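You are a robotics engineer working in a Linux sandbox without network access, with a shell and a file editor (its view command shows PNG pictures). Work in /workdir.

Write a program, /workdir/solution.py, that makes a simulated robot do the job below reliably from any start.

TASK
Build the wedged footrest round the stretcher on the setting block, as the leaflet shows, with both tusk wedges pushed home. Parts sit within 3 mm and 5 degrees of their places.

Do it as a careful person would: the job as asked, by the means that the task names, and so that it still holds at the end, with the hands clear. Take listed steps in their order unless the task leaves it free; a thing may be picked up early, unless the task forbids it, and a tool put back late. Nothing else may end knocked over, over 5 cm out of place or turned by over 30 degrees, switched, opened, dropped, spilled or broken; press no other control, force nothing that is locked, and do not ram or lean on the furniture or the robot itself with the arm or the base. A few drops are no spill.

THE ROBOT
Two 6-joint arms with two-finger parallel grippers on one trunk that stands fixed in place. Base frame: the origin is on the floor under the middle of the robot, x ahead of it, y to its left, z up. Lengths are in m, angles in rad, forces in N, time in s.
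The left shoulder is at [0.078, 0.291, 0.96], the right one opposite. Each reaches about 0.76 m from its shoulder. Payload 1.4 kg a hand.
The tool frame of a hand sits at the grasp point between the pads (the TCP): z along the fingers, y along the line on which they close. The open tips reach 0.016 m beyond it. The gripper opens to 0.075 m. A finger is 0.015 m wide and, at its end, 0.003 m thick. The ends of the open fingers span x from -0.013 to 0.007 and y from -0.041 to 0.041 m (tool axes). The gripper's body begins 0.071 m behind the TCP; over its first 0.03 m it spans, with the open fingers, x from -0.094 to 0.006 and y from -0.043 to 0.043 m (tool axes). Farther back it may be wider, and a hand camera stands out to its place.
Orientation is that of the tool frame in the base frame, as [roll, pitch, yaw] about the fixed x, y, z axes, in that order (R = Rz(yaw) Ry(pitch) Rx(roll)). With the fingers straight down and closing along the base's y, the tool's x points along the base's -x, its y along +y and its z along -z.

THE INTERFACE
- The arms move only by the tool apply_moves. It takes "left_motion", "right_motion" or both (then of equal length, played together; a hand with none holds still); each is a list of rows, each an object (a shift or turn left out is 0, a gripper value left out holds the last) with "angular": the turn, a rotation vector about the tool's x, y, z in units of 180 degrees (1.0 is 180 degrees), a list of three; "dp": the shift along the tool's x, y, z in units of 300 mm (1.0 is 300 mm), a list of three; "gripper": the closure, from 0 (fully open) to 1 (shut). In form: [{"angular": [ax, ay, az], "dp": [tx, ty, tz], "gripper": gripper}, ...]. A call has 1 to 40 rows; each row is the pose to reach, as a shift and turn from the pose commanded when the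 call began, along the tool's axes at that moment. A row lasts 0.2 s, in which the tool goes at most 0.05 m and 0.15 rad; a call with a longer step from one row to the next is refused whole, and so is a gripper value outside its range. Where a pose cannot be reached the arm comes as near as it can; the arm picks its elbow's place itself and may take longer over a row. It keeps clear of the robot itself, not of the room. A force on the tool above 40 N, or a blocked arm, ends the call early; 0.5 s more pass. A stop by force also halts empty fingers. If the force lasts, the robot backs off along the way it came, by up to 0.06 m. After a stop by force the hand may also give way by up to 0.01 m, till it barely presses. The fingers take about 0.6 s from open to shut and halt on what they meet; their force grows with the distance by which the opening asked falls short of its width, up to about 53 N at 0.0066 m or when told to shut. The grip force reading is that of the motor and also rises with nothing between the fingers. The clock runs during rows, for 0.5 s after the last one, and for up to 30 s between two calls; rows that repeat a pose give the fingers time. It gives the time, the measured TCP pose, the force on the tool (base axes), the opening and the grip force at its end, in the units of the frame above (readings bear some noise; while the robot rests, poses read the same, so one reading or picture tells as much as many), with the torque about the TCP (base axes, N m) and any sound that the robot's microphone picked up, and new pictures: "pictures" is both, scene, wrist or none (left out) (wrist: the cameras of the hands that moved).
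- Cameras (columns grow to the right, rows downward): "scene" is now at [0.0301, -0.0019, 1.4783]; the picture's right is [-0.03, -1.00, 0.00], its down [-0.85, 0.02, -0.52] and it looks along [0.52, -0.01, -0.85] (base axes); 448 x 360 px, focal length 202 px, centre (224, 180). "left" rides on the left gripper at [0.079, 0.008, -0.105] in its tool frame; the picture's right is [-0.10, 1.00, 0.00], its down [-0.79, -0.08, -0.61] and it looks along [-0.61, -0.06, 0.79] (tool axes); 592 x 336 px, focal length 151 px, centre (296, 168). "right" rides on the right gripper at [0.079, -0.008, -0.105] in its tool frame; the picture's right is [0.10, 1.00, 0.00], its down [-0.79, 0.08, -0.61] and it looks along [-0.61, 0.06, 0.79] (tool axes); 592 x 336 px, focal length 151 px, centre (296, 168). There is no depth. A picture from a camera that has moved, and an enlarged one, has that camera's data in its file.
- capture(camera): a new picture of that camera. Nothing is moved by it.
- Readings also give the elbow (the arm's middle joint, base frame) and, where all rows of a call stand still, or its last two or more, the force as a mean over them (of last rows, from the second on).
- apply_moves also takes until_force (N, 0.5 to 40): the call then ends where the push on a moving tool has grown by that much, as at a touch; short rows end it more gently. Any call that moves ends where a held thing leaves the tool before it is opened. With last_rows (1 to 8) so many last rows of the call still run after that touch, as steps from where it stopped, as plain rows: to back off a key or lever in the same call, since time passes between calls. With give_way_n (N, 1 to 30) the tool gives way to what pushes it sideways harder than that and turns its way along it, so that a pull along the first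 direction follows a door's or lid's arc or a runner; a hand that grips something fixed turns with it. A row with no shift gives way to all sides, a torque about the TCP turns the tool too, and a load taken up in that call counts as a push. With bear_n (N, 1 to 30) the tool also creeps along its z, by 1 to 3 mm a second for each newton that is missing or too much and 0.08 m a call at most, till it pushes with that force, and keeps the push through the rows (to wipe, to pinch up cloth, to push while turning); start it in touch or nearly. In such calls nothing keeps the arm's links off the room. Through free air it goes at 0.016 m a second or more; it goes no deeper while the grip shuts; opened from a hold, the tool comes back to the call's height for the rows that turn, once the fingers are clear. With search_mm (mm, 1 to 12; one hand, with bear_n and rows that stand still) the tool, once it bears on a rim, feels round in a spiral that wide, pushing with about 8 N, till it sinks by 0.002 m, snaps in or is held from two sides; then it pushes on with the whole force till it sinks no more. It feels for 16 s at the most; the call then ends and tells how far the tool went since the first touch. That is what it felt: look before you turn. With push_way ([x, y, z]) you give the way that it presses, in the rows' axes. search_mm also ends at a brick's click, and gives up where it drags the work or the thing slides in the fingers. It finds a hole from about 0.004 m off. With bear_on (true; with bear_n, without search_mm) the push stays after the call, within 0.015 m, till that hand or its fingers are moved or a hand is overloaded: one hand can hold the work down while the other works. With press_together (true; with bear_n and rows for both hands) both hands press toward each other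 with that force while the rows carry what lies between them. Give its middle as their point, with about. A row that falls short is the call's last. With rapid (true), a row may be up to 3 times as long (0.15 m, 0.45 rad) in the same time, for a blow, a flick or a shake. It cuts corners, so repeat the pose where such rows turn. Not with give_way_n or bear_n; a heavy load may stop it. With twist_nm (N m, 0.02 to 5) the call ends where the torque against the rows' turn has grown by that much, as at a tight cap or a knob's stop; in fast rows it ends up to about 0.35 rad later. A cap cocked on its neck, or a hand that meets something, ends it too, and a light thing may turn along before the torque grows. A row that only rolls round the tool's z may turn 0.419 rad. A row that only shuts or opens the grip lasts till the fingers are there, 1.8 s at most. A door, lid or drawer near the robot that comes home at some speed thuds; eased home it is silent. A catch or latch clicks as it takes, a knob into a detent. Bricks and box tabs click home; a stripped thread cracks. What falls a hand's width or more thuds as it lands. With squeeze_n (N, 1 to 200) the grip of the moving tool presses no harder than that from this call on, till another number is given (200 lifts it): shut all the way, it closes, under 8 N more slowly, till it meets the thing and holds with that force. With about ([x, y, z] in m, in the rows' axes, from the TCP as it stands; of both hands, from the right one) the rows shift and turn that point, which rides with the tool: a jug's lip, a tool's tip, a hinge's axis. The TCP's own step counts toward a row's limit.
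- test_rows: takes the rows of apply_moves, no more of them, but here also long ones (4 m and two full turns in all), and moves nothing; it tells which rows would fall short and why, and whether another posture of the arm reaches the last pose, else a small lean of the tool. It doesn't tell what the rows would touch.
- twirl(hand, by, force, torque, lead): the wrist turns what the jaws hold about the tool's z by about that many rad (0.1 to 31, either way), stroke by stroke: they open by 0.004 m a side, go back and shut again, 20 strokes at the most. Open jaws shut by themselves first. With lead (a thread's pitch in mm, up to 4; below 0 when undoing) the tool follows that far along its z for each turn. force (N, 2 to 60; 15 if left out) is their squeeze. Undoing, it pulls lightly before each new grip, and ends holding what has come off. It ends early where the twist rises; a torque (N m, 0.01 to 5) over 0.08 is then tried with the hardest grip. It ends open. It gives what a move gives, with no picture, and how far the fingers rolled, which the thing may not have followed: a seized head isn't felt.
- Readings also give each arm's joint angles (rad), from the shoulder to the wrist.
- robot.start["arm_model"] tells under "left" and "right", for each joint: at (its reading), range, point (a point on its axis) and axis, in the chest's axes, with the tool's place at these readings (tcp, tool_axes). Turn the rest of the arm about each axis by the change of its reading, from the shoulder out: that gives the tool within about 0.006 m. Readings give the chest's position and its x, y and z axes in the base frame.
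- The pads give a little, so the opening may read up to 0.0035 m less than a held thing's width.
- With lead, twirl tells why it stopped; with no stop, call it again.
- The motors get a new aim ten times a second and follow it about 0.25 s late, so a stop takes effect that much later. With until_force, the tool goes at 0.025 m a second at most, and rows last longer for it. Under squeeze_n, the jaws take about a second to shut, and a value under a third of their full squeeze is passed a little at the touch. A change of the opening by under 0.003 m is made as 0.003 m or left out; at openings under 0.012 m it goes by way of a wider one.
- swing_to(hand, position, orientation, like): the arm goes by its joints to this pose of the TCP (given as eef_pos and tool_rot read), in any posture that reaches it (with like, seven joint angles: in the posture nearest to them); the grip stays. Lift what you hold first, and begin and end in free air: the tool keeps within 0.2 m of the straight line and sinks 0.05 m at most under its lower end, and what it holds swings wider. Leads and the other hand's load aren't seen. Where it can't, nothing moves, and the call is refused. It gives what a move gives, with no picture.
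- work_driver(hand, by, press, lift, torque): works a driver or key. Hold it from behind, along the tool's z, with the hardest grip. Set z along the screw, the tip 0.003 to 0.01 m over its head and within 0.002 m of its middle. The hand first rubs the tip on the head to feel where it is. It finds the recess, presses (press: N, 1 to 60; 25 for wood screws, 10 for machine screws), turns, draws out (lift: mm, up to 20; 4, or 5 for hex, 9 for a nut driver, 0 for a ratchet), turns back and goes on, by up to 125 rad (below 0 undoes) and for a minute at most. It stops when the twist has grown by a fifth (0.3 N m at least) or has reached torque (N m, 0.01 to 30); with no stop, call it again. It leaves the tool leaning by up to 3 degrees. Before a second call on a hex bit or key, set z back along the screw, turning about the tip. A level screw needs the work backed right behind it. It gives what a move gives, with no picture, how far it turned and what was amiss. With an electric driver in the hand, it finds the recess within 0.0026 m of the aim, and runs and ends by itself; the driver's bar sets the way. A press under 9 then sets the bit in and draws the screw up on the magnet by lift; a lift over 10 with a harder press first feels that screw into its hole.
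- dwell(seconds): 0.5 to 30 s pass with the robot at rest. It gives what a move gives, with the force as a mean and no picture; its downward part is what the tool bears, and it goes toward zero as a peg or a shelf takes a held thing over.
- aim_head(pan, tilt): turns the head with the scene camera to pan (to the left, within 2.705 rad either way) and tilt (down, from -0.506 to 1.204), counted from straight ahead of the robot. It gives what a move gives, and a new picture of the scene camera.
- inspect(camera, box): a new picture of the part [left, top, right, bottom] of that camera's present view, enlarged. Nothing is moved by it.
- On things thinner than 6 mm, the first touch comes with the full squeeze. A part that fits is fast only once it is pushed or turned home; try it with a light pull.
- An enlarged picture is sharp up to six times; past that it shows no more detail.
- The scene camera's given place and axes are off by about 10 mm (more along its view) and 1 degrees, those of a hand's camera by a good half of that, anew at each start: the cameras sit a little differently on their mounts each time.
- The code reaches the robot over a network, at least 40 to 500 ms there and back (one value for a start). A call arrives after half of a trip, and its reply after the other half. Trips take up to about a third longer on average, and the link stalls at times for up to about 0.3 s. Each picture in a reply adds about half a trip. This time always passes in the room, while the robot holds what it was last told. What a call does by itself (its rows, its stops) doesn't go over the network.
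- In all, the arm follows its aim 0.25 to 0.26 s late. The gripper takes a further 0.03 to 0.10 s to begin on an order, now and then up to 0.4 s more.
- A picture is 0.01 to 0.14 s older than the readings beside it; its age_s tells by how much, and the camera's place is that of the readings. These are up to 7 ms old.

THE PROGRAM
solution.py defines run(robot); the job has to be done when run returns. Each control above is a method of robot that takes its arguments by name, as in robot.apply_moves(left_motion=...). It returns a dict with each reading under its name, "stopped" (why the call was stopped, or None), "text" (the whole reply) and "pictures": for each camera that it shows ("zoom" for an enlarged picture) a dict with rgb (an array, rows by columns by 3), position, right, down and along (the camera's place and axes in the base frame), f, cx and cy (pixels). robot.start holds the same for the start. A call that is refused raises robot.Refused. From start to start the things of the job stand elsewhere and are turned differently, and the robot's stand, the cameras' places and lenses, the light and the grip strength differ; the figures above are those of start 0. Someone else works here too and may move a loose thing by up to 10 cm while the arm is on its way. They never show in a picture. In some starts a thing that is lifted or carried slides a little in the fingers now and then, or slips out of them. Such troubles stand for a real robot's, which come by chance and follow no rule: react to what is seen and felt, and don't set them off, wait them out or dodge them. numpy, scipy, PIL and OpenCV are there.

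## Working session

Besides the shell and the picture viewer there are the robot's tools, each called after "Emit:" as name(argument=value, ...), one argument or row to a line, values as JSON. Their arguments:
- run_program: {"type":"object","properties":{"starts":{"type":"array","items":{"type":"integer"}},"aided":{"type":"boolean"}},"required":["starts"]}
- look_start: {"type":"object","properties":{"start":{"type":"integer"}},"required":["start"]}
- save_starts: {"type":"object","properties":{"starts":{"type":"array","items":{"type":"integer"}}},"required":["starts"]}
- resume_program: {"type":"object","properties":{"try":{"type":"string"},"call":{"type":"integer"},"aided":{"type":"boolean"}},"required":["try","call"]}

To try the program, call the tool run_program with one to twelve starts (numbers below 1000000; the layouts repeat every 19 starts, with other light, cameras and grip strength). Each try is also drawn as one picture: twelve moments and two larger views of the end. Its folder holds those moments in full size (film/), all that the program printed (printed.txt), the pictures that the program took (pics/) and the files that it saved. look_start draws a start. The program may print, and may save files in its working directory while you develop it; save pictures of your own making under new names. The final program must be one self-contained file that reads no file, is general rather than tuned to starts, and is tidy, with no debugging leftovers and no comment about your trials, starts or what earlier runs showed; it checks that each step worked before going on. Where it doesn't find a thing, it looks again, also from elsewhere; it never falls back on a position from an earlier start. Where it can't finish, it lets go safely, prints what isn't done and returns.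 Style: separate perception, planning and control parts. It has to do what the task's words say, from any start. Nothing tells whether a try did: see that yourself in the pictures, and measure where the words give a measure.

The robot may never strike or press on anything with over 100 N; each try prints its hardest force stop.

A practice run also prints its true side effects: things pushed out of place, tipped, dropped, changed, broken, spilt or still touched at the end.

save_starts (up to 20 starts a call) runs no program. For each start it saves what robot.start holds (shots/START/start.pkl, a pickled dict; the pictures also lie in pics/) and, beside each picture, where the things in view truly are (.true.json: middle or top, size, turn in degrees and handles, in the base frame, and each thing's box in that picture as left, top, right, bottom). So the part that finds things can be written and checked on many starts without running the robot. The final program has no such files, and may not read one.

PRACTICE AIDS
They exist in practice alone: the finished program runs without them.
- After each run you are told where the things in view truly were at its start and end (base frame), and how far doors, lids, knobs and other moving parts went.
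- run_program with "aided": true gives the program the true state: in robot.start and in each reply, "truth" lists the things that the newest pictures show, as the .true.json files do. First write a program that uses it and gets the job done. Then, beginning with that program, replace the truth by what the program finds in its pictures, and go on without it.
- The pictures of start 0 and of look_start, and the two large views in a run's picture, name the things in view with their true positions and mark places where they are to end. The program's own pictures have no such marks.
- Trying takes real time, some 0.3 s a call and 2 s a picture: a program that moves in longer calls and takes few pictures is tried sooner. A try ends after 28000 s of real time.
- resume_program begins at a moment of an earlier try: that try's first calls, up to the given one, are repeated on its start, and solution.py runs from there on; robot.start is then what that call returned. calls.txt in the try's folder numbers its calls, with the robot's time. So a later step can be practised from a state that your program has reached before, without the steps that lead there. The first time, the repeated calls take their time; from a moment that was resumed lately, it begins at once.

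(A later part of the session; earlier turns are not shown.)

```bash
cd /workdir; cat src/m_eyes.py src/l_arm.py
```

```text
# ======================================================================================
# Perception: looking at the bench
# ======================================================================================

def corners_of(*things):
    return np.vstack([apply(thing.world, thing.shape.box_corners()) for thing in things])


class Bench:
    """The things on the table, as far as they are known. Fitted parts ride on the stretcher."""

    def __init__(self):
        self.stretcher, self.holder = Part(STRETCHER, NOWHERE), Part(HOLDER, NOWHERE)
        self.parts = [self.stretcher, self.holder, *(Part(kind, NOWHERE) for kind in (LEG, RAIL, TREAD) * 2),
                      *(Part(PEG, place, self.holder) for place in IN_HOLDER[PEG]),
                      *(Part(WEDGE, place, self.holder) for place in IN_HOLDER[WEDGE][:2])]
        self.block = Frame(np.eye(4), BLOCK, self.stretcher)
        self.leaflets, self.table, self.holder_home = [], None, None

    def missing(self):
        return [part for part in self.parts if part.parent is None and part.local[2, 3] < 0]

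    def free_sockets(self, part):
        """The places in the peg holder in which this peg or wedge can stand."""
        taken = [other.local[0, 3] for other in self.parts if other.parent is self.holder and other is not part]
        return [place for place in IN_HOLDER.get(part.kind.proper, ())
                if all(abs(place[0, 3] - along) > 15 * MM for along in taken)]

    def homes(self, part):
        """The frames of the sockets and seats in which the part might stand."""
        seats = [seat for seat in SEATS if seat[0] is part.kind.proper and self.occupant(seat) in (None, part)]
        return [*(Frame(place, parent=self.holder) for place in self.free_sockets(part)),
                *(Frame(place_of(*seat), parent=self.stretcher) for seat in seats)]

    def enter(self, part):
        """Note how a part rests that has just been found: in a socket or a seat, on the table, or tumbled."""
        flat = upright((*part.world[:2, 3], part.kind.lies_at), yaw_of(part.world))
        home = next((home for home in self.homes(part) if part.is_near(home.world, 4 * MM)), None)
        part.doubted, part.tumbled = False, False
        if part.kind is part.kind.proper and (home or (self.is_engaged(part) and part.world[2, 2] > 0.99)):
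            part.attach(home.parent if home else self.stretcher)
        elif part.kind is HOLDER or part.is_near(flat, 3.5 * MM):
            part.local, part.tumbled = flat, part.kind not in (HOLDER, LEG, RAIL, TREAD)
        else:
            part.tumbled = True

    def loose(self, kind):
        return [part for part in self.parts if part.kind is kind and not part.rides_on(self.stretcher)]

    def fitted(self, kind):
        return [part for part in self.parts if part.kind is kind and part.parent is self.stretcher]

    def with_riders(self, base):
        return [part for part in self.parts if part.rides_on(base)]

    def things(self):
        return [*self.parts, self.block, *self.leaflets]

    def misfit(self, part, place):
        """How far the part is off a place given in the stretcher's axes: the distance and the angle."""
        local = inverse(self.stretcher.world) @ part.world
        steps = np.array([difference(local @ symmetry, place) for symmetry in part.kind.symmetries])
        if part.kind is PEG:
            return np.linalg.norm(steps[0, :3]), np.arccos(min(1, abs(local[2, 2])))
        return np.linalg.norm(steps[0, :3]), np.linalg.norm(steps[:, 3:], axis=1).min()

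    def occupant(self, seat):
        """The part that is in this seat, well or badly, or None."""
        place = place_of(*seat)
        return next((part for part in self.parts if part.kind is seat[0]
                     and np.all(np.abs(apply(inverse(self.stretcher.world @ place), part.world[:3, 3]))
                                < np.array([52 if part.kind is LEG else 15, 12, 35]) * MM)), None)

    def height_in(self, seat):
        """How far the part in this seat stands over its place."""
        return self.stray_of(seat, place_of(*seat)[:3, 3])[2]

    def is_done(self, seat):
        part = self.occupant(seat)
        if part is None or part.parent is not self.stretcher:
            return False
        sunk = min(self.height_in(seat), 0) if part.kind is WEDGE else 0
        distance, angle = self.misfit(part, shifted(place_of(*seat), sunk * Z))
        return distance < 2.5 * MM and angle < 5 * DEG

    def is_engaged(self, part):
        """Whether the part is some way down in a seat."""
        return any(self.occupant(seat) is part and self.height_in(seat) < part.kind.gates[-1] - 5 * MM for seat in SEATS)

    def open_seats(self, kind=None):
        return [seat for seat in SEATS if kind in (None, seat[0]) and not self.is_done(seat)]

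    def stray_of(self, seat, point):
        """How far a point of the part in this seat is from where it belongs, in the stretcher's axes."""
        place, part = place_of(*seat), self.occupant(seat)
        if part is None:
            raise Trouble(f"a {seat[0].name} has left its place")
        local = inverse(self.stretcher.world) @ part.world
        local = max(local @ part.kind.symmetries, key=lambda local: np.trace(inverse(place) @ local))
        return apply(local @ inverse(place), point) - point

    def entry(self, seat, height):
        """The step from a part's place to where it best meets the parts that take it, as these really stand."""
        kind, end, side = seat
        if kind is WEDGE:
            gap = end * self.stray_of((LEG, end, 0), np.array([end * 110, 0, 10]) * MM)[0]
            return np.r_[end * (gap + 4.2 * MM * np.clip(height / kind.gates[0], 0, 1)) / 2, np.zeros(5)]
        ends = [end] if end else SIGNS
        across, up = {PEG: (35, 61), RAIL: (52.5, 61), TREAD: (35, 79)}[kind]
        strays = np.array([self.stray_of((PEG, at, side) if kind is TREAD else (LEG, at, 0),
                                         np.array([at * 100, side * across, up]) * MM) for at in ends])
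        return np.r_[strays[:, :2].mean(axis=0), 0, 0, 0, (strays[0, 1] - strays[-1, 1]) / 0.2]


class Eyes:
    """Takes pictures and corrects, by them, where the hands and the parts are thought to be."""

    SURE, FEW = 0.8, 8

    def __init__(self, rig, bench):
        self.rig, self.bench = rig, bench
        self.samples = dict(rig.robot.start["pictures"])
        self.head = Frame(camera_pose(self.samples["scene"]))

    def enlarge(self, name, centre, zoom):
        """A picture of the named camera, enlarged round a pixel of its whole view."""
        whole = np.array(self.samples[name]["rgb"].shape[1::-1])
        size = np.round(whole / np.clip(zoom, 1, 6))
        corner = np.round(np.clip(np.array(centre) - size / 2, 0, whole - size))
        box = [int(value) for value in (*corner, *(corner + size))]
        return self.rig.call("inspect", camera=name, box=box)["pictures"]["zoom"]

    def view_of(self, arm, points, border=12):
        """A view that holds the points, through the arm's camera or, with no arm, the scene camera."""
        name, camera = ("scene", self.head) if arm is None else (arm.side, arm.camera)
        whole = View(self.samples[name], camera)
        pixels = np.clip(whole.project(points)[0], 0, whole.size)
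        zoom = (whole.size / (np.ptp(pixels, axis=0) + 2 * border)).min()
        return self.view_at(arm, (pixels.min(axis=0) + pixels.max(axis=0)) / 2, zoom)

    def view_at(self, arm, centre, zoom):
        screens = [frame for other in self.rig.arms for frame in (other.grip_parts() if other is arm else other.all_parts())]
        if arm is None:
            return View(self.enlarge("scene", centre, zoom), self.head, screens)
        return View(self.enlarge(arm.side, centre, zoom), arm.camera, [*screens, self.rig.trunk])

    def calibrate(self, arm):
        """Find how the hand's camera sits, from the open fingers."""
        view = View(self.enlarge(arm.side, (296, 200), 2), arm.camera)
        Fit([view], arm.fingers.values(), {arm.camera: spread(6, 0.6)}).explore([arm.camera]).refine()

    def aim_head(self):
        self.samples["scene"] = self.rig.call("aim_head", pan=0.0, tilt=1.05)["pictures"]["scene"]
        self.head.local = camera_pose(self.samples["scene"])

    def map_table(self, arm=None):
        """A map of the table through the scene camera or through an arm's camera."""
        if arm is None:
            tiles = [self.view_of(None, np.array(list(itertools.product(xs, (y, y + 0.33), (TABLE, 0.8)))), 3)
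                     for xs in ((0.15, 0.46), (0.46, 0.8)) for y in (-0.66, -0.33, 0, 0.33)]
        else:
            tiles = [self.view_at(arm, centre, 2) for centre in itertools.product((148, 444), (84, 252))]
        return TableMap(self.kept(self.view_at(arm, (0, 0), 1)), [self.kept(tile) for tile in tiles])

    def kept(self, view):
        """The view, made fit for use after the arms have moved on."""
        view.screens = [Frame(screen.world, screen.shape) for screen in view.screens]
        view.camera = self.head if view.camera is self.head else Frame(view.camera.world)
        return view

    def level_head(self, table):
        """All parts lie flat on the table, which tells the scene camera's true height and tilt."""
        unknowns = {part: spread((15, 15, 0), (0, 0, 1.5)) for part in self.bench.parts if part.parent is None}
        for _ in range(3):
            Fit(table.tiles, self.bench.parts, {**unknowns, self.head: spread((4, 4, 12), (1, 1, 0.4))}).refine((6, 4, 3))
            self.review(table, unknowns)
        return TableMap(table.whole, table.tiles)

    def review(self, table, parts):
        """Seek each part, with its riders, near its place on the map; returns those that don't show there."""
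        missing = []
        for part in parts:
            fit = Fit(table.tiles, self.bench.with_riders(part), {part: self.spread_of(part, 3)}, self.bench.things())
            share, points = fit.explore([part], 600).refine((5, 3)).support()
            if share < self.SURE and points >= self.FEW:
                fit.undo()
                missing.append(part)
        return missing

    def along_block(self, parts):
        """Where the parts are along the block, by the scene camera alone, which has not moved since the start."""
        block = self.bench.block.world
        things = [thing for part in parts for thing in self.bench.with_riders(part)]
        unknowns = {part: spread((3, 1.5, 0.5), 0.4, (part.local @ inverse(part.world) @ block)[:3, :3]) for part in parts}
        fit = Fit([self.view_of(None, corners_of(*things), 4)], things, unknowns, self.bench.things())
        for part in parts:
            fit.explore([part])
        fit.refine()
        places = np.array([apply(inverse(block), part.world[:3, 3])[0] for part in parts])
        self.last = fit
        fit.undo()
        return places

    def spread_of(self, part, loose=1.0):
        """How far the part may be from where it is thought to be."""
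        if part.tumbled:
            return any_way(part, 1.5 * loose)
        if part.kind is STRETCHER:
            return spread((1.5 * loose, loose ** 0.5, 0), (0, 0, 0.5 * loose ** 0.5), part.world[:3, :3])
        if part.parent is None:
            return loose * spread((1.5, 1.5, 0), (0, 0, 0.7 * (part.kind is not PEG)))
        if isinstance(part.parent, Part):
            turns = (1.5, 1.5, 0) if part.kind is PEG else 1.5 if part.kind is WEDGE else 0.4
            return np.hstack([spread(0.6 * np.array([loose ** 0.5, loose ** 0.5, loose]), 0), spread(0, turns) * loose ** 0.7])
        shifts, turns = (0.8 * loose, 0.3, 0.8 * loose), (0.6, 1.0 * loose, 0.4 * (part.kind is not PEG))
        return spread(shifts, turns, about=-part.local[:3, 3])

    def look(self, arm, focus, close=(), doubts=None, slack=1.0, scene=False):
        """Look through the arm's camera at the focus points, and closer at each set of close points.

        doubts tells for some parts how many times looser than usual their places are. If they don't show
        there, they are sought farther off. Returns those of them that are not found, and other parts on the
        table that are plainly gone; None if the views don't match and no part is to blame.
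        """
        doubts = {**({arm.held: 1} if arm.held else {}), **(doubts or {})}
        columns, ties = arm.expect(slack)
        unsure = np.linalg.norm(columns[:3]) > 4 * MM
        views = [self.view_of(arm, focus, 300 if unsure else 25)] + [self.view_of(None, focus, 6) for _ in range(scene)]
        parts = [part for part in self.bench.parts
                 if part in doubts or any(len(view.edges_of(part, [], 20)) > 2 for view in views)]
        fixed = {arm.hand: columns, **({self.head: spread(2, 0.1)} if scene else {})}
        fit = self.match(views, fixed, parts, doubts)
        if close:
            views += [self.view_of(arm, points) for points in close]
            fit.refine()

        def weak(least):
            return [part for part in doubts if fit.support(part)[0] < least and fit.support(part)[1] >= self.FEW]

        def better(cameras, doubts, judged):
            state = fit.state
            fit.undo()
            other = self.match(views, cameras, parts, doubts)
            if sum(other.merit(part) - fit.merit(part) - 0.08 * fit.support(part)[1] / len(judged) for part in judged) > 3:
                return other
            fit.set(state)
            return fit

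        if fit.support()[0] < self.SURE:
            fit = better({**fixed, arm.hand: 2.5 * columns}, doubts, [None])
            fixed = {frame: fit.unknowns[frame] for frame in fixed}
        if not scene and arm.held in weak(0.9):
            fit.undo()
            return self.look(arm, focus, close, doubts, slack=slack, scene=True)
        if fit.support()[0] < 0.94:
            fit.hop(arm.hand)
        for widening, enough in ((1.6, 0.95), (3, 0.92), (8, 0.87), (20, self.SURE)):
            if weak(enough):
                fit = better(fixed, {**doubts, **{part: widening * doubts[part] for part in weak(enough)}}, doubts)
        lost = weak(self.SURE - 0.1) + [part for part in parts if part.parent is None and part not in doubts
                                        and fit.support(part)[0] < 0.45 and fit.support(part)[1] > 40]
        self.last = fit
        if fit.support()[0] < 0.6:
            fit.undo()
            return lost or None
        if scene:
            self.head.local = fit.starts[self.head]
        arm.learn(fit, ties if slack <= 1 and fit.unknowns[arm.hand] is columns and not lost else None)
        return lost

    def match(self, views, cameras, parts, doubts):
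        """Fit the cameras' carriers and the parts to the views."""
        unknowns = {**cameras, **{part: self.spread_of(part, doubts.get(part, 1)) for part in parts}}
        fit = Fit(views, parts, unknowns, self.bench.things())
        fit.explore(list(cameras)[:1] + [part for part in doubts if part.parent is None and doubts[part] < 5])
        for part in doubts:
            if doubts[part] > 1 and (part.parent is not None or doubts[part] >= 5):
                fit.explore([part])
        return fit.refine()


# ======================================================================================
# Control: the soft arms
# ======================================================================================

FULL_OPENING = 75 * MM
POINTING_DOWN = np.diag([-1.0, 1.0, -1.0])
FREE, LEVEL, HELD = np.ones(6), np.array([1, 1, 0, 1, 1, 1]), np.zeros(6)


def hand_turn(yaw, tilt):
    """Fingers down and closing across the yaw; a positive tilt lowers the camera's side of the hand."""
    return rotation(yaw * Z) @ rotation(-tilt * Y) @ POINTING_DOWN


class Trouble(Exception):
    """A step did not go as planned."""


class NoWay(Trouble):
    """A step can't be planned within the margins."""


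class Arm:
    """An arm's readings, its command, and where its hand truly is.

    The readings are off in a way that the pictures reveal bit by bit. The state that describes it holds
    six joint offsets, a shift and a lean of the arm's foot, and a shift and a turn of the tool.
    """

    STATE_MEAN = np.r_[np.zeros(6), 7 * MM, 0, -2 * MM, np.zeros(8)]
    STATE_SPREAD = np.r_[np.array([1.0, 1.2, 1.2, 2.0, 1.6, 3.5]) * DEG, np.array([12, 11, 4]) * MM,
                         np.array([0.3, 0.5]) * DEG, np.array([1.5, 1.0, 2.0]) * MM, np.full(3, 0.4 * DEG)]
    SAG = np.array([0, 1.1, 0.5, 3.3, 7.5, 0]) * DEG
    STIFFNESS = np.array([80, 80, 80, 14, 12, 12])
    SHAKE = np.array([9, 16, -13, 14, 12, 10]) * 1e-3
    HAND_MIDDLE = np.array([-0.035, 0, -0.09, 1])

    def __init__(self, start, side):
        self.side, self.sign = side, 1 if side == "left" else -1
        self.chain = Chain(start, side)
        self.state, self.covariance = self.STATE_MEAN.copy(), np.diag(self.STATE_SPREAD ** 2)
        self.given_mount = inverse(self.chain.start_tool) @ camera_pose(start["pictures"][side])
        self.hand = Frame(np.eye(4), PALM)
        self.camera = Frame(self.given_mount, CAMERA, self.hand)
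        self.fingers = {sign: Frame(np.eye(4), shape, self.hand) for sign, shape in FINGERS.items()}
        self.links = [Frame(np.eye(4), shape) for shape in (UPPER_ARM, FOREARM, WRIST)]
        self.rest, self.rest_place, self.lag = np.zeros(6), np.zeros(3), np.zeros(6)
        self.held, self.origin = None, None
        self.read(start)
        self.command, self.anchored = self.reading, False

    def read(self, reply):
        turn = Rotation.from_euler("xyz", reply[self.side + "_tool_rot"]).as_matrix()
        self.opening = reply[self.side + "_grip_width"]
        self.force = np.array(reply[self.side + "_wrist_force"])
        self.sense(pose(reply[self.side + "_eef_pos"], turn))

    def sense(self, reading):
        self.reading, self.angles = reading, self.chain.solve(reading)[0]
        frames = self.frames(self.angles)
        if np.linalg.norm(frames[6, :3, 3] - self.rest_place) > 0.08:
            self.rest = np.zeros(6)
        self.hand.local = stepped(frames[6], self.rest)
        for link, frame in zip(self.links, frames[1:]):
            link.local = frame
        for sign, finger in self.fingers.items():
            finger.local = pose(sign * self.opening / 2 * Y)

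    @contextlib.contextmanager
    def imagined(self, angles):
        kept = self.reading, self.rest
        self.sense(self.chain.tool(angles))
        yield
        self.rest = kept[1]
        self.sense(kept[0])

    def grip_parts(self):
        return [self.hand, *self.fingers.values()]

    def all_parts(self):
        return [*self.grip_parts(), self.camera, *self.links]

    def sag(self, angles):
        points, axes, tool = self.chain.joint_axes(angles)
        return -self.SAG * np.cross(axes, (tool @ self.HAND_MIDDLE)[..., None, :3] - points)[..., 2]

    def errors(self, state):
        """What the state does to the arm's foot and to its tool."""
        foot = turned_about(np.eye(4), self.chain.base[:3, 3], np.r_[state[9:11], 0])
        return shifted(foot, state[6:9]), stepped(np.eye(4), state[11:])

    def frames(self, angles, state=None):
        """Where the joints and the tool truly are when the angles are read so."""
        state = self.state if state is None else state
        foot, tool = self.errors(state)
        frames = foot @ self.chain.frames(angles + state[:6] + self.sag(angles))
        frames[..., 6, :, :] = frames[..., 6, :, :] @ tool
        return frames

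    def angles_for(self, tools):
        """The angles to be read when the tool truly is at these poses, and their room."""
        foot, tool = self.errors(self.state)
        true_angles, room = self.chain.solve(inverse(foot) @ tools @ inverse(tool))
        angles = true_angles - self.state[:6]
        for _ in range(2):
            angles = true_angles - self.state[:6] - self.sag(angles)
        return angles, np.minimum(self.chain.room(angles), np.where(room < 0, room, 1))

    def expect(self, slack):
        """Put the hand where the state says; returns its spread and how that ties in with the state."""
        self.hand.local, self.rest = self.frames(self.angles)[6], np.zeros(6)
        gain = np.array([difference(self.frames(self.angles, self.state + 1e-4 * way)[6], self.hand.local)
                         for way in np.eye(len(self.state))]).T / 1e-4
        play = slack * spread(0.7, 0.16, about=-0.08 * self.hand.local[:3, 2])
        columns = np.linalg.cholesky(gain @ self.covariance @ gain.T + play @ play.T)
        return columns, np.linalg.solve(columns, gain @ self.covariance).T

    def learn(self, fit, ties):
        """Take over what a fit found out about the hand's place."""
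        part, seen = fit.part_of(self.hand), self.hand.local
        if ties is not None:
            self.state = self.state + ties @ fit.state[part]
            self.covariance = self.covariance - ties @ (np.eye(6) - fit.covariance[part, part]) @ ties.T
            self.covariance += np.diag((0.015 * self.STATE_SPREAD) ** 2)
        self.rest, self.rest_place = difference(seen, self.frames(self.angles)[6]), seen[:3, 3]

    def aim(self, tool, force=np.zeros(3)):
        """The command that brings the tool truly to this pose, while what it holds pushes with the force."""
        angles = self.angles_for(stepped(tool, -self.rest))[0]
        lever = tool[:3, :3] @ (self.held.local[:3, 3] if self.held else 16 * MM * Z)
        force = force + (self.held.kind.weight * Z if self.held else 0)
        angles = angles + self.chain.jacobian(angles).T @ np.r_[force, np.cross(lever, force)] / self.STIFFNESS
        return self.within_reach(stepped(self.chain.tool(angles), self.lag))

    def within_reach(self, command):
        low, high = self.chain.ranges.T
        return self.chain.tool(np.clip(self.chain.solve(command)[0], low + 0.02, high - 0.02))

    def miss(self, tool):
        """How far sideways the fingertips, or the lower corners of what they hold, are from their aim."""
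        points = apply(self.held.local, self.held.shape.box_corners()[::2]) if self.held else np.array([16 * MM * Z])
        return np.linalg.norm((apply(tool, points) - apply(self.hand.world, points))[:, :2], axis=1).max()


class Rig:
    """The link to the robot. Poses handed to it are true ones unless they are called commands."""

    ROWS, FADE = 40, 5

    def __init__(self, robot):
        self.robot = robot
        self.arms, self.trunk = [Arm(robot.start, side) for side in ("left", "right")], Frame(np.eye(4), TRUNK)

    def other(self, arm):
        return self.arms[arm is self.arms[0]]

    def call(self, name, **arguments):
        try:
            reply = getattr(self.robot, name)(**arguments)
        except self.robot.Refused as refusal:
            raise Trouble(f"{name} was refused: {refusal}") from refusal
        if "left_eef_pos" in reply:
            for arm in self.arms:
                arm.read(reply)
        return reply

    def anchor(self, arm):
        """Make the command known exactly, by giving it once as a whole pose."""
        arm.command = arm.within_reach(arm.command)
        like = np.zeros(7)
        like[Chain.READINGS] = (arm.chain.solve(arm.command)[0] - arm.chain.zeros) * arm.chain.signs
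        self.call("swing_to", hand=arm.side, position=arm.command[:3, 3].tolist(), like=like.tolist(),
                  orientation=Rotation.from_matrix(arm.command[:3, :3]).as_euler("xyz").tolist())
        arm.anchored = True

    def play(self, commands, opening=None, **options):
        """Run the arms through their lists of commands, one to a row."""
        count = max(map(len, commands.values()))
        for first in range(0, count, self.ROWS):
            motions = {}
            for arm, way in commands.items():
                way = (list(way) + [way[-1]] * count)[first:min(first + self.ROWS, count)]
                steps = inverse(arm.command) @ np.array(way)
                motions[arm.side + "_motion"] = [
                    {"dp": (step[:3, 3] / 0.3).tolist(), "angular": (rotation_vector(step[:3, :3]) / np.pi).tolist(),
                     **({} if opening is None else {"gripper": float(np.clip(1 - opening / FULL_OPENING, 0, 1))})}
                    for step in steps]
            reply = self.call("apply_moves", **motions, **options)
            short = "out of reach" in reply["text"]
            for arm, way in commands.items():
                arm.command = way[min(first + self.ROWS, len(way)) - 1]
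                if reply["stopped"] or short:
                    arm.command, arm.anchored = arm.reading, False
            if reply["stopped"] or short:
                raise Trouble(reply["stopped"] or "the arm fell short of its aim")

    def set_opening(self, arms, opening):
        self.play({arm: [arm.command] * 2 for arm in arms}, opening)

    def glide(self, commands, stride, shake=0.0):
        """Straight to the commands, by stride (m) a row at most.

        A shake of the joints, which dies away at the end, keeps their friction from bending the way.
        """
        steps = [difference(command, arm.command) for arm, command in commands.items()]
        count = int(max(max(np.linalg.norm(step[:3]) / stride, np.linalg.norm(step[3:]) / min(0.1, 6 * stride))
                        for step in steps)) + 1
        sizes = np.r_[np.ones(count), np.linspace(1, 0.3, self.FADE), 0] if shake else np.zeros(count + 1)
        offsets = np.outer(shake * sizes * (-1) ** np.arange(len(sizes)), Arm.SHAKE)
        ways = {arm: between(arm.command, command, count) + [command] * (len(sizes) - count)
                for arm, command in commands.items()}
        self.play({arm: arm.chain.tool(arm.chain.solve(np.array(way))[0] + offsets) for arm, way in ways.items()})

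    def move(self, tools, stride=8 * MM, free=FREE, forces=None, shake=0.0):
        """Straight to the tool poses. Along the free axes, what an arm falls short is made up for next time."""
        self.glide({arm: arm.aim(tool, *([forces[arm]] if forces else [])) for arm, tool in tools.items()}, stride, shake)
        limit = np.r_[np.full(3, 15 * MM), np.full(3, 3 * DEG)]
        for arm, tool in tools.items():
            arm.lag = np.clip(arm.lag + 0.6 * free * difference(tool, arm.hand.world), -limit, limit)

    def travel(self, routes, opening=None):
        """Through lists of joint angles, starting and ending gently."""
        commands = {}
        for arm, route in routes.items():
            if not arm.anchored:
                with contextlib.suppress(Trouble):
                    self.anchor(arm)
            corners = [arm.chain.solve(arm.command)[0], *route]
            fine = np.vstack([np.linspace(start, end, 30) for start, end in zip(corners, corners[1:])])
            tools = arm.chain.tool(fine)
            steps = np.array([difference(end, start) for start, end in zip(tools, tools[1:])])
            pace = np.maximum(np.linalg.norm(steps[:, :3], axis=1) / 0.044, np.linalg.norm(steps[:, 3:], axis=1) / 0.135)
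            rows = np.r_[0, np.cumsum(pace + 1e-6)] * (1.0 if arm.held is None else 1.4)
            count = int(rows[-1]) + 3
            speeds = np.minimum(np.minimum(np.arange(count), np.arange(count)[::-1]) + 1, 3)
            marks = np.cumsum(speeds) / speeds.sum() * rows[-1]
            commands[arm] = list(arm.chain.tool(np.array([np.interp(marks, rows, joint) for joint in fine.T]).T))
            arm.lag = np.zeros(6)
        self.play(commands, opening)
```

```bash
cd /workdir; cat src/s_job.py src/c_parts.py; cat dev/sm.sh dev/dbg.py
```

```text
# ======================================================================================
# Planning: the steps of the leaflet
# ======================================================================================

class Job:
    TRIES = 6

    def __init__(self, robot):
        self.rig, self.bench = Rig(robot), Bench()
        self.eyes, self.planner = Eyes(self.rig, self.bench), Planner(self.rig, self.bench)
        self.skills = Skills(self.rig, self.bench, self.eyes, self.planner)

    def prepare(self):
        bench = self.bench
        for arm in self.rig.arms:
            self.eyes.calibrate(arm)
        self.rig.travel({arm: [arm.angles_for(self.skills.resting_pose(arm))[0]] for arm in self.rig.arms})
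        self.eyes.aim_head()
        bench.table = self.eyes.map_table()
        bench.leaflets = bench.table.find_leaflets()
        find_parts([bench.table], bench.missing(), bench.things())
        if bench.stretcher in bench.missing():
            raise Trouble("the stretcher is not to be seen")
        bench.table = self.eyes.level_head(bench.table)
        if bench.stretcher.world[0, 1] < 0:
            bench.stretcher.local = bench.stretcher.local @ STRETCHER.symmetries[1]
        bench.block.attach(None)
        for arm in self.rig.arms:
            self.skills.orient(arm)
        self.put_in_order(bench.missing())

    def put_in_order(self, lost):
        """Seek the parts that are not where they were thought to be, and put right those that have tumbled."""
        bench, holder_place = self.bench, self.bench.holder.world
        for part in bench.parts:
            part.doubted = (part.doubted or part in lost) and part is not bench.stretcher
        for part in bench.parts:
            if part.doubted:
                self.skills.seek(part)
        if bench.holder_home is None or not bench.holder.is_near(holder_place, 12 * MM):
            bench.holder_home = bench.holder.world
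        bench.table.mark_bare(bench.parts)
        for part in sorted((part for part in bench.parts if part.tumbled), key=lambda part: -part.world[2, 3]):
            self.tidy(part)

    def take_stock(self):
        """With both hands out of the way, see where everything is now."""
        bench = self.bench
        for arm in self.rig.arms:
            self.skills.give_up(arm)
        bench.table = self.eyes.map_table()
        loose = [part for part in bench.parts if part.parent is None and not part.doubted]
        self.put_in_order(self.eyes.review(bench.table, loose))

    def tidy(self, part):
        """Bring a tumbled part back into the holder or on the table, the right way up."""
        self.uncover(part)
        if part.kind is part.kind.proper:
            if self.shift(part, lambda: True):
                return
        else:
            plan = self.planner.plan_righting(part)
            if plan:
                self.skills.stand_up(*plan)
                return
        raise NoWay(f"the fallen {part.name} can't be picked up")

    def shift(self, part, good):
        """Put a part down elsewhere, so that good() holds. Tells whether there was such a spot."""
        move = self.planner.plan_shift(part, good)
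        if move:
            self.skills.pick(move)
            self.skills.deliver(move)
        return move is not None

    def uncover(self, part):
        """If a neighbour keeps the fingers from the part, put that neighbour elsewhere."""
        bench, planner, skin = self.bench, self.planner, apply(part.world, part.shape.skin)
        neighbours = [other for other in bench.parts if other.parent is None and other not in (part, bench.stretcher)]
        for other in sorted(neighbours, key=lambda other: gaps(skin, [other], 0.2).min())[:3]:
            if planner.can_take(part):
                break
            if planner.can_take(part, [thing for thing in bench.things() if not thing.rides_on(other)]):
                self.shift(other, lambda: planner.stays_handy(other) and planner.can_take(part))

    def clear_site(self):
        bench, planner = self.bench, self.planner
        for part in (*bench.loose(RAIL), *bench.loose(TREAD), bench.holder):
            if planner.in_the_way(part) or not planner.stays_handy(part):
                self.uncover(part)
                if not self.shift(part, lambda: planner.stays_handy(part)) and planner.in_the_way(part):
                    if not self.shift(part, lambda: True):
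                        raise NoWay(f"the {part.name} can't be got out of the way")

    def choose(self, seat):
        """The handiest move of a loose part to this seat. If there is none that is handy, a part is first laid better."""
        bench, planner, kind = self.bench, self.planner, seat[0]
        others = [other for other in SEATS if other[0] is kind and other != seat]
        parts = [part for part in bench.loose(kind) if part not in map(bench.occupant, others)]
        later = [other for other in others if not bench.occupant(other)]
        moves = sorted(filter(None, (planner.plan_fitting(part, seat) for part in parts)), key=lambda move: move.cost)
        handy = [move for move in moves if not move.is_awkward()]
        if handy:
            return next((move for move in handy
                         if planner.can_serve([part for part in parts if part is not move.part], later)), handy[0])
        for part in parts:
            self.uncover(part)
            suits = functools.partial(planner.is_handy, part, seat)
            if suits() or self.shift(part, suits) or (part.parent and not moves and self.shift(part.parent, suits)):
                moves = list(filter(None, [planner.plan_fitting(part, seat)]))
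                break
        if not moves:
            raise NoWay(f"there is no way to bring a {kind.name} to its place")
        return moves[0]

    def fit_legs(self):
        self.clear_site()
        places = {}
        for arm in self.rig.arms:
            seat = (LEG, -arm.sign, 0)
            leg = self.bench.occupant(seat)
            move = self.planner.plan_fitting(leg, seat) if leg else self.choose(seat)
            if move is None:
                raise NoWay("the fingers do not get at a leg")
            places[arm] = move.place
            if leg:
                self.skills.grasp(move)
            else:
                self.skills.pick(move)
            self.skills.thread_leg(arm, move.place)
        self.skills.close_legs(places)

    def fit(self, seat, afresh):
        """Fill the seat. A part that sits there badly is pressed down or, to begin afresh, taken out and put in again."""
        bench, part = self.bench, self.bench.occupant(seat)
        if seat[0] is LEG:
            self.fit_legs()
            return
        move = self.choose(seat) if part is None else afresh and self.planner.plan_fitting(part, seat)
        if move:
            self.skills.pick(move)
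            self.skills.insert(move)
        if not bench.is_done(seat) or (seat[0] is WEDGE and bench.height_in(seat) > 1.2 * MM):
            self.skills.press(seat, *self.planner.plan_press(seat))

    def build(self):
        self.prepare()
        self.carry_on()

    def carry_on(self):
        """Fill the seats in their order. After a trouble, take stock and try again: with narrower margins or another grip."""
        failures, cautions, troubled = dict.fromkeys(SEATS, 0), dict.fromkeys(SEATS, 1.0), False
        while self.bench.open_seats() and max(failures.values()) < self.TRIES:
            seat = self.bench.open_seats()[0]
            self.planner.caution = cautions[seat]
            try:
                if troubled:
                    self.take_stock()
                troubled = False
                self.fit(seat, failures[seat] % 2 == 1)
                if not self.bench.is_done(seat):
                    raise Trouble(f"a {seat[0].name} does not sit in its place")
            except Trouble as trouble:
                print("Trouble:", trouble)
                failures[seat], troubled = failures[seat] + 1, True
                if isinstance(trouble, NoWay):
                    cautions[seat] = max(0.65 * cautions[seat], 0.3)
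                elif failures[seat] > 1:
                    self.planner.shunned += [arm.hand.world for arm in self.rig.arms]

    def finish(self):
        for arm in self.rig.arms:
            self.skills.give_up(arm)
        left = [seat[0].name for seat in self.bench.open_seats()]
        print("Not done. Parts not in their places: " + ", ".join(left) if left else "The footrest is built.")


def run(robot):
    job = Job(robot)
    try:
        job.build()
    except Trouble as trouble:
        print("Trouble:", trouble)
    finally:
        job.finish()


TABLE = 0.74


class Kind:
    """A sort of part: its shape, the turns after which it looks the same, and how the fingers take it.

    They close along the axis across, on the given width, from a gap to either side, with their pads
    at one of the holds. It goes into its seat from above and must find an opening at each of the heights
    called gates. If the hand has no room down there, it lets go at one of the heights called drops.
    """

    def __init__(self, name, shape, weight, across, width, holds=(), gates=(0,), drops=(0,), turns=2, flips=False, gap=7):
        self.name, self.shape, self.weight, self.across, self.turns = name, shape, weight, across, turns
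        self.width, self.holds, self.gates, self.gap = width * MM, np.array(holds) * MM, np.array(gates) * MM, gap * MM
        self.drops, self.opening, self.lies_at = np.array(drops) * MM, self.width + 2 * self.gap, TABLE - shape.low[2]
        self.symmetries = np.array([pose(turn=rotation(2 * np.pi * step / turns * Z) @ rotation(flip * np.pi * X))
                                    for flip in range(1 + flips) for step in range(turns)])
        self.proper, self.axes, self.fallen = self, np.eye(4), []

    def may_fall(self, up, across, width, holds):
        """Add a way in which it may come to lie, as a kind of its own with axes of its own."""
        axes = np.array([np.cross(unit(across), unit(up)), unit(across), unit(up)]).T
        holds = [hold @ axes + rise * Z for rise in (0, 2) for hold in np.array(holds)]
        kind = Kind(self.name, self.shape.turned(axes), self.weight, Y, width, holds, turns=1, gap=6)
        kind.proper, kind.axes = self, pose(turn=axes)
        self.fallen.append(kind)


def leg_shape():
    shape = Shape()
    radius = (42.5 ** 2 + 25.6 ** 2) / (2 * 25.6)
    arch = [(radius * np.sin(angle), -34.3 - radius + radius * np.cos(angle))
            for angle in np.linspace(0, np.arcsin(42.5 / radius), 9)]
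    notch = [(59.5, 60), (58.8, 59.2), (58.8, 44), (45.9, 44), (45.9, 59.2), (45.2, 60)]
    shape.add_plate(mirrored(arch + [(68, -60), (68, 60)] + notch), (Y, Z, X), 10)
    shape.add_plate(rectangle((-21.2, 21.2), (-10.6, 9.2)), (Y, Z, X), 10, hole=True)
    for side in (1, -1):
        shape.add_plate(circle((0, side * 35), 5.6), (X, Y, Z), 60, hole=True, faces=(1,))
        for ys, zs in (((43, 68), (-60, 44)), ((59.2, 68), (44, 60)), ((21.5, 44), (-38, 44))):
            shape.add_box((-10, 10), side * np.array(ys), zs)
    return shape.add_box((-10, 10), (-45.5, 45.5), (9.5, 60)).add_box((-10, 10), (-39, 39), (-33, -11.5))


def stretcher_shape():
    shape = Shape()
    tenon = [(90, -28), (90, -20), (141, -20), (142, -19), (142, 19), (141, 20), (90, 20), (90, 28)]
    shape.add_plate(mirrored(tenon), (X, Y, Z), 9)
    for side in (1, -1):
        shape.add_plate(rectangle((side * 108.8, side * 123.5), (-6.8, 6.8)), (X, Y, Z), 9, hole=True, faces=(1,))
    shape.add_box((-90, 90), (-28, 28), (-9, 9)).add_box((-142, 142), (-19.5, 19.5), (-9, 9))
    return shape


def rail_shape():
    shape = Shape()
    notch = [(88.4, -16), (89.4, -15), (89.4, 0), (110.8, 0), (110.8, -15), (111.8, -16)]
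    shape.add_plate(mirrored(notch + [(130, -16), (130, 16)]), (X, Z, Y), 6)
    for xs, zs in (((-130, 130), (0, 16)), ((-88, 88), (-16, 0)), ((112, 130), (-16, 0)), ((-130, -112), (-16, 0))):
        shape.add_box(xs, (-6, 6), zs)
    return shape


def board_shape(length, width, holes=()):
    shape = Shape()
    shape.add_plate(rectangle((-length / 2, length / 2), (-width / 2, width / 2)), (X, Y, Z), 9)
    for hole in holes:
        shape.add_plate(circle((hole, 0), 5.4), (X, Y, Z), 9, hole=True)
    return shape.add_box((-length / 2, length / 2), (-width / 2, width / 2), (-9, 9))


def wedge_shape():
    """Its straight face, which belongs against the leg, looks along -x."""
    return Shape(grain=5).add_convex([(x, y, z) for x, z in ((-8, 32), (8, 32), (-8, -32), (1, -32)) for y in (-6, 6)])


def peg_shape():
    rings = ((3.8, -20), (4.9, -18.9), (4.9, 18.9), (3.8, 20))
    return Shape(grain=5).add_convex([(x, y, z) for radius, z in rings for x, y in circle((0, 0), radius, 16)], 0.6)


STRETCHER = Kind("stretcher", stretcher_shape(), 1.2, Y, 56, [(0, 0, 6)])
STRETCHER.lies_at += 50 * MM
LEG = Kind("leg", leg_shape(), 1.4, X, 20, [(0, y, 38) for y in (0, -12, 12, -24, 24)])
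RAIL = Kind("rail", rail_shape(), 0.45, Y, 12, [(x, 0, 2) for x in (0, -20, 20, -40, 40, -60, 60, -78, 78, -118, 118)], gates=(32, 16))
TREAD = Kind("tread", board_shape(280, 58, (-100, 100)), 1.4, Y, 58, [(x, 0, 3) for x in (0, -20, 20, -40, 40, -60, 60)],
             gates=(18,), flips=True, gap=5)
HOLDER = Kind("peg holder", board_shape(271, 48), 1.3, Y, 48, [(x, 0, 3) for x in (0, -44, 44, -88, 88)])
WEDGE = Kind("wedge", wedge_shape(), 0.06, Y, 12, [(x, 0, z) for z in (24, 28) for x in (0, 2, 4, 6)], gates=(33,),
             drops=(0, 5, 10, 17), turns=1, gap=6)
PEG = Kind("peg", peg_shape(), 0.02, Y, 10, [(0, 0, 14)], gates=(22,), turns=24, flips=True, gap=6)
LEG.may_fall(X, Z, 25, [(1, y, -23) for y in (7, -7)])
RAIL.may_fall(Y, Z, 32, [(x, 3.5, 0) for x in (60, -60, 78, -78, 40, -40)])
RAIL.may_fall(-Z, Y, 12, [(x, 0, -2) for x in (60, -60, 78, -78, 40, -40)])
PEG.may_fall(X, Y, 10, [(4.5, 0, z) for z in (-13, 13)])
WEDGE.may_fall(X, Y, 12, [(1.5, 0, -20)])
WEDGE.may_fall((-64, 0, 7), Y, 12, [(-7.3, 0, -20)])
WEDGE.may_fall(Y, (64, 0, -3.5), 11, [(-2.8, 3.5, -20)])
WEDGE.may_fall(-Y, (64, 0, -3.5), 11, [(-2.8, -3.5, -20)])
BLOCK = Shape().add_box((-46, 46), (-36, 36), (-59, -4))

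IN_HOLDER = {PEG: [pose((x * MM, 0, 17 * MM)) for x in (-66, -22, 22, 66)],
             WEDGE: [upright((x * MM, 0, 28 * MM), yaw) @ pose(2.8 * MM * X) for yaw in (0, np.pi) for x in (-111.5, 111.5)]}


def place_of(kind, end=0, side=0):
    """Where a part belongs, in the stretcher's axes: at which end, and to which side."""
    along, across, up = {LEG: (100, 0, 1), WEDGE: (118, 0, 6.5), RAIL: (0, 52.5, 45),
                         PEG: (100, 35, 59), TREAD: (0, 35, 70)}[kind]
    return upright(np.array([end * along, side * across, up]) * MM, np.pi if end < 0 else 0)


SIGNS = (1, -1)
SEATS = [*((LEG, end, 0) for end in SIGNS), *((WEDGE, end, 0) for end in SIGNS), *((RAIL, 0, side) for side in SIGNS),
         *((PEG, end, side) for side in SIGNS for end in SIGNS), *((TREAD, 0, side) for side in SIGNS)]
for d in runs/$1_start*; do echo "$d: $(grep -c FITTED $d/dbg.txt) fitted, $(tail -n1 $d/dbg.txt)"; grep -E 'Trouble|Error|LOST|Not done|>> (shift|press)' $d/dbg.txt | cut -c1-200; done


import sys as _sys, traceback as _tb
_G={}
def _overlay(fit,view):
    im=view.rgb[...,::-1].copy()
    for e in fit.edges:
        if e.view is view and hasattr(e,'found'):
            for p,ww in zip(e.pixels,e.misses(1.2)[1]):
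                cv2.circle(im,(int(p[0]*16),int(p[1]*16)),14,(0,200,0) if ww>0.45 else (255,0,255),-1,cv2.LINE_AA,4)
    return im
def _six(d): return np.round(np.r_[d[:3]*1e3,d[3:]/DEG],1)
def _wrap(cls,name,before=None,after=None):
    f=getattr(cls,name)
    def g(self,*a,**k):
        c=before(self,*a,**k) if before else None
        r=f(self,*a,**k)
        if after: after(self,r,c,*a,**k)
        return r
    setattr(cls,name,g)
def _n(): return len(_G['rec'].log)-1
def _save(fit,tag=''):
    ims=[_overlay(fit,v) for v in fit.views]; h=max(i.shape[0] for i in ims)
    cv2.imwrite(f'ov_{_n():04d}{tag}.jpg',np.hstack([np.pad(i,((0,h-i.shape[0]),(0,0),(0,0))) for i in ims]),[cv2.IMWRITE_JPEG_QUALITY,85])
def _after_look(self,lost,t0,arm,*a,**k):
    fit=self.last
    _save(fit)
    _G.setdefault('looks',[]).append(dict(n=_n(),arm=arm.side,hand=arm.hand.local,mount=arm.camera.local,opening=arm.opening,head=stepped(self.head.local,fit.unknowns[self.head]@fit.state[fit.part_of(self.head)]) if self.head in fit.unknowns else None,
        cams=['scene' if v.camera is self.head else 'hand' for v in fit.views],screens=[[f.world for f in a.all_parts()] for a in self.rig.arms],
        parts=[(p.name,p.world,'hand' if p.parent is arm.hand else 'other' if p.parent is not None and not isinstance(p.parent,Part) else p.parent and p.parent.name) for p in self.bench.parts]))
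    sup=' '.join(f'{p.name[:3]}:{fit.support(p)[0]:.2f}/{fit.support(p)[1]}' for p in fit.things if fit.support(p)[1])
    mv=' '.join(f'{f.name[:3]}{_six(difference(f.local,fit.starts[f]))}' for f in fit.unknowns if f.name and np.abs(_six(difference(f.local,fit.starts[f]))).max()>1.2)
    print(f'[{_n()}] look {arm.side[0]} hand{_six(difference(arm.hand.local,fit.starts[arm.hand]))} {sup} | {mv} {'LOST '+str([p.name for p in lost]) if lost else ''} ({_time.time()-t0:.1f}s)')
_wrap(Eyes,'look',lambda *a,**k:_time.time(),_after_look)
def _after_move(self,r,c,tools,*a,**k):
    if _G.get('moves'): print(f'[{_n()}]   move',*[f'{arm.side[0]} err{_six(difference(arm.hand.world,t))} lag{_six(arm.lag)}' for arm,t in tools.items()])
_wrap(Rig,'move',None,_after_move)
_wrap(Rig,'set_opening',None,lambda s,r,c,arms,o:print(f'[{_n()}] opening',o,[a.opening for a in arms]))
_wrap(Eyes,'calibrate',None,lambda s,r,c,arm:print('mount',arm.side,_six(difference(arm.camera.local,arm.given_mount))))
def _after_plan(self,m,t0,*a,**k):
    part=m.part
    if _G.get('quiet') or not m: return
    t=m and m.part.world@m.grip; g=m and m.goal@m.grip
    print(f'[{_n()}] plan',part.name,np.round(part.world[:3,3]*1e3),m and (m.arm.side,np.round(m.grip[:3,3]*1e3),'tilt',round(np.arctan2(-t[2,0],-t[2,2])/DEG),'yaw',round(yaw_of(t@pose(turn=POINTING_DOWN))/DEG),round(yaw_of(g@pose(turn=POINTING_DOWN))/DEG),'lean',round(np.linalg.norm(m.lean)/DEG),len(m.way_out),'drop',round(m.drop*1e3)),f'({_time.time()-t0:.1f}s)')
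_wrap(Job,'choose',lambda *a,**k:_time.time(),_after_plan)
def _after_along(self,r,c,parts): _save(self.last); print(f'[{_n()}] along',np.round(r*1e3,1),'est',[round(apply(inverse(self.bench.block.world),p.world[:3,3])[0]*1e3,1) for p in parts],[round(self.last.support(p)[0],2) for p in parts],_truth('leg board'))
_wrap(Eyes,'along_block',None,_after_along)
def _truth(name):
    for l in _G['rec'].log[::-1]:
        if l['r'].get('pictures') and 'truth' in l['r']: return [[round(c*1e3) for c in t['centre']]+[t['yaw'],t['tilt']] for t in l['r']['truth'] if t['name']==name]
def _say(cls,name): _wrap(cls,name,lambda s,*a,**k:print(f'[{_n()}] >>',name,*[getattr(x,'side',None) or getattr(x,'name',None) or (round(x*1e3) if isinstance(x,float) else '') for x in a]))
for _f in 'seek stand_up stand thread_leg close_legs sink press retire deliver drive recentre'.split(): _say(Skills,_f)
_wrap(Eyes,'map_table',None,lambda s,T,c,arm=None:(print(f'[{_n()}] map',arm and arm.side),cv2.imwrite(f'map_{_n():04d}.jpg',np.hstack([np.clip(T.colours(TABLE)[...,::-1],0,255),np.repeat(255*(T.wood(TABLE)*T.top)[...,None],3,2)])[::-1,::-1].astype(np.uint8))))
_wrap(Job,'put_in_order',None,lambda s,*a:print(f'[{_n()}] found',' '.join(f'{p.name[0]}({p.world[0,3]*1e3:.0f},{p.world[1,3]*1e3:.0f},{yaw_of(p.world)/DEG:.0f})' for p in s.bench.parts if p.parent is None)))
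_contest=contest
def contest(views,part,guesses,things):
    t0=_time.time(); r=_contest(views,part,guesses,things); w=part.world@inverse(part.kind.axes)
    print(f'[{_n()}] contest',part.name,len(guesses),np.round(r,2),'kind',([part.kind.proper]+part.kind.proper.fallen).index(part.kind),np.round(w[:3,3]*1e3),'tilt',round(np.arccos(np.clip(w[2,2],-1,1))/DEG),f'({_time.time()-t0:.0f}s)')
    if len(views)==2 and r[0]>0: _save(Fit(views,[part],{part:any_way(part,0.1)},things,3).refine((3,)),'c')
    return r
_wrap(Skills,'seek',None,lambda s,r,c,p:print('   sought',p.name,'tumbled',p.tumbled,p.parent and p.parent.name,_truth([n for n,k in KINDS.items() if k is p.kind.proper][0])))
_say(Job,'take_stock'); _say(Job,'shift')
_wrap(Planner,'plan_press',None,lambda s,r,c,*a:print('   press with',r[0].side,'tilt',round(np.arctan2(-r[1][2,0],-r[1][2,2])/DEG)))
def _after_fit(self,r,c,seat,afresh):
    kind,end,side=seat
    p=min(self.bench.fitted(kind),key=lambda p:self.bench.misfit(p,place_of(kind,end,side))[0]); d,a=self.bench.misfit(p,place_of(kind,end,side))
    print(f'[{_n()}] FITTED',kind.name,end,side,np.round((p.local[:3,3]-place_of(kind,end,side)[:3,3])*1e3,1),round(a/DEG,1),f'{_time.time()-_G["t0"]:.0f}s',_truth('tusk wedge') if kind is WEDGE else '')
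_wrap(Job,'fit',None,_after_fit)
def _dump(job,*a,**k):
    b=job.bench; fr=[*b.parts,*[a.hand for a in job.rig.arms]]
    _G.setdefault('states',[]).append(dict(n=_n(),parts=[(p.local,None if p.parent is None else fr.index(p.parent)) for p in b.parts],block=b.block.local,home=b.holder_home,bare=None if b.table.bare is None else b.table.bare.astype(np.float16),
        leaflets=[(l.local,l.shape.skin) for l in b.leaflets],head=job.eyes.head.local,
        arms=[dict(state=a.state,covariance=a.covariance,reading=a.reading,opening=a.opening,mount=a.camera.local,rest=a.rest,rest_place=a.rest_place) for a in job.rig.arms]))
    _pickle.dump(_G['states'],open('states.pkl','wb'))
_wrap(Job,'fit',_dump); _wrap(Job,'take_stock',_dump)
KINDS={'leg board':LEG,'tenoned stretcher':STRETCHER,'notched rail':RAIL,'tread board':TREAD,'peg holder':HOLDER,'tusk wedge':WEDGE,'walnut peg':PEG}
_run=run
def run(robot):
    _sys.stdout=open('dbg.txt','w',buffering=1); _G['rec']=R=Rec(robot); _G['moves']=SHOW_MOVES; t=_G['t0']=_time.time()
    try: _run(R)
    except Exception: print(_tb.format_exc())
    finally:
        R.save(); _pickle.dump(_G.get('snaps',[]),open('snaps.pkl','wb')); _pickle.dump(_G.get('looks',[]),open('looks.pkl','wb')); print('END',_n(),round(_time.time()-t))
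def _snap(self,arm,focus,close=(),doubts=None,**k):
    b=self.bench; fr=[*b.parts,*[a.hand for a in self.rig.arms]]
    _G.setdefault('snaps',[]).append(dict(n=_n(),arm=arm.side,focus=focus,close=close,doubts={b.parts.index(p):v for p,v in (doubts or {}).items()},k=k,head=self.head.local,
        parts=[(p.local,None if p.parent is None else fr.index(p.parent)) for p in b.parts],
        arms=[dict(state=a.state,covariance=a.covariance,reading=a.reading,opening=a.opening,mount=a.camera.local,rest=a.rest,rest_place=a.rest_place,held=a.held and b.parts.index(a.held)) for a in self.rig.arms]))
_wrap(Eyes,'look',_snap)
```

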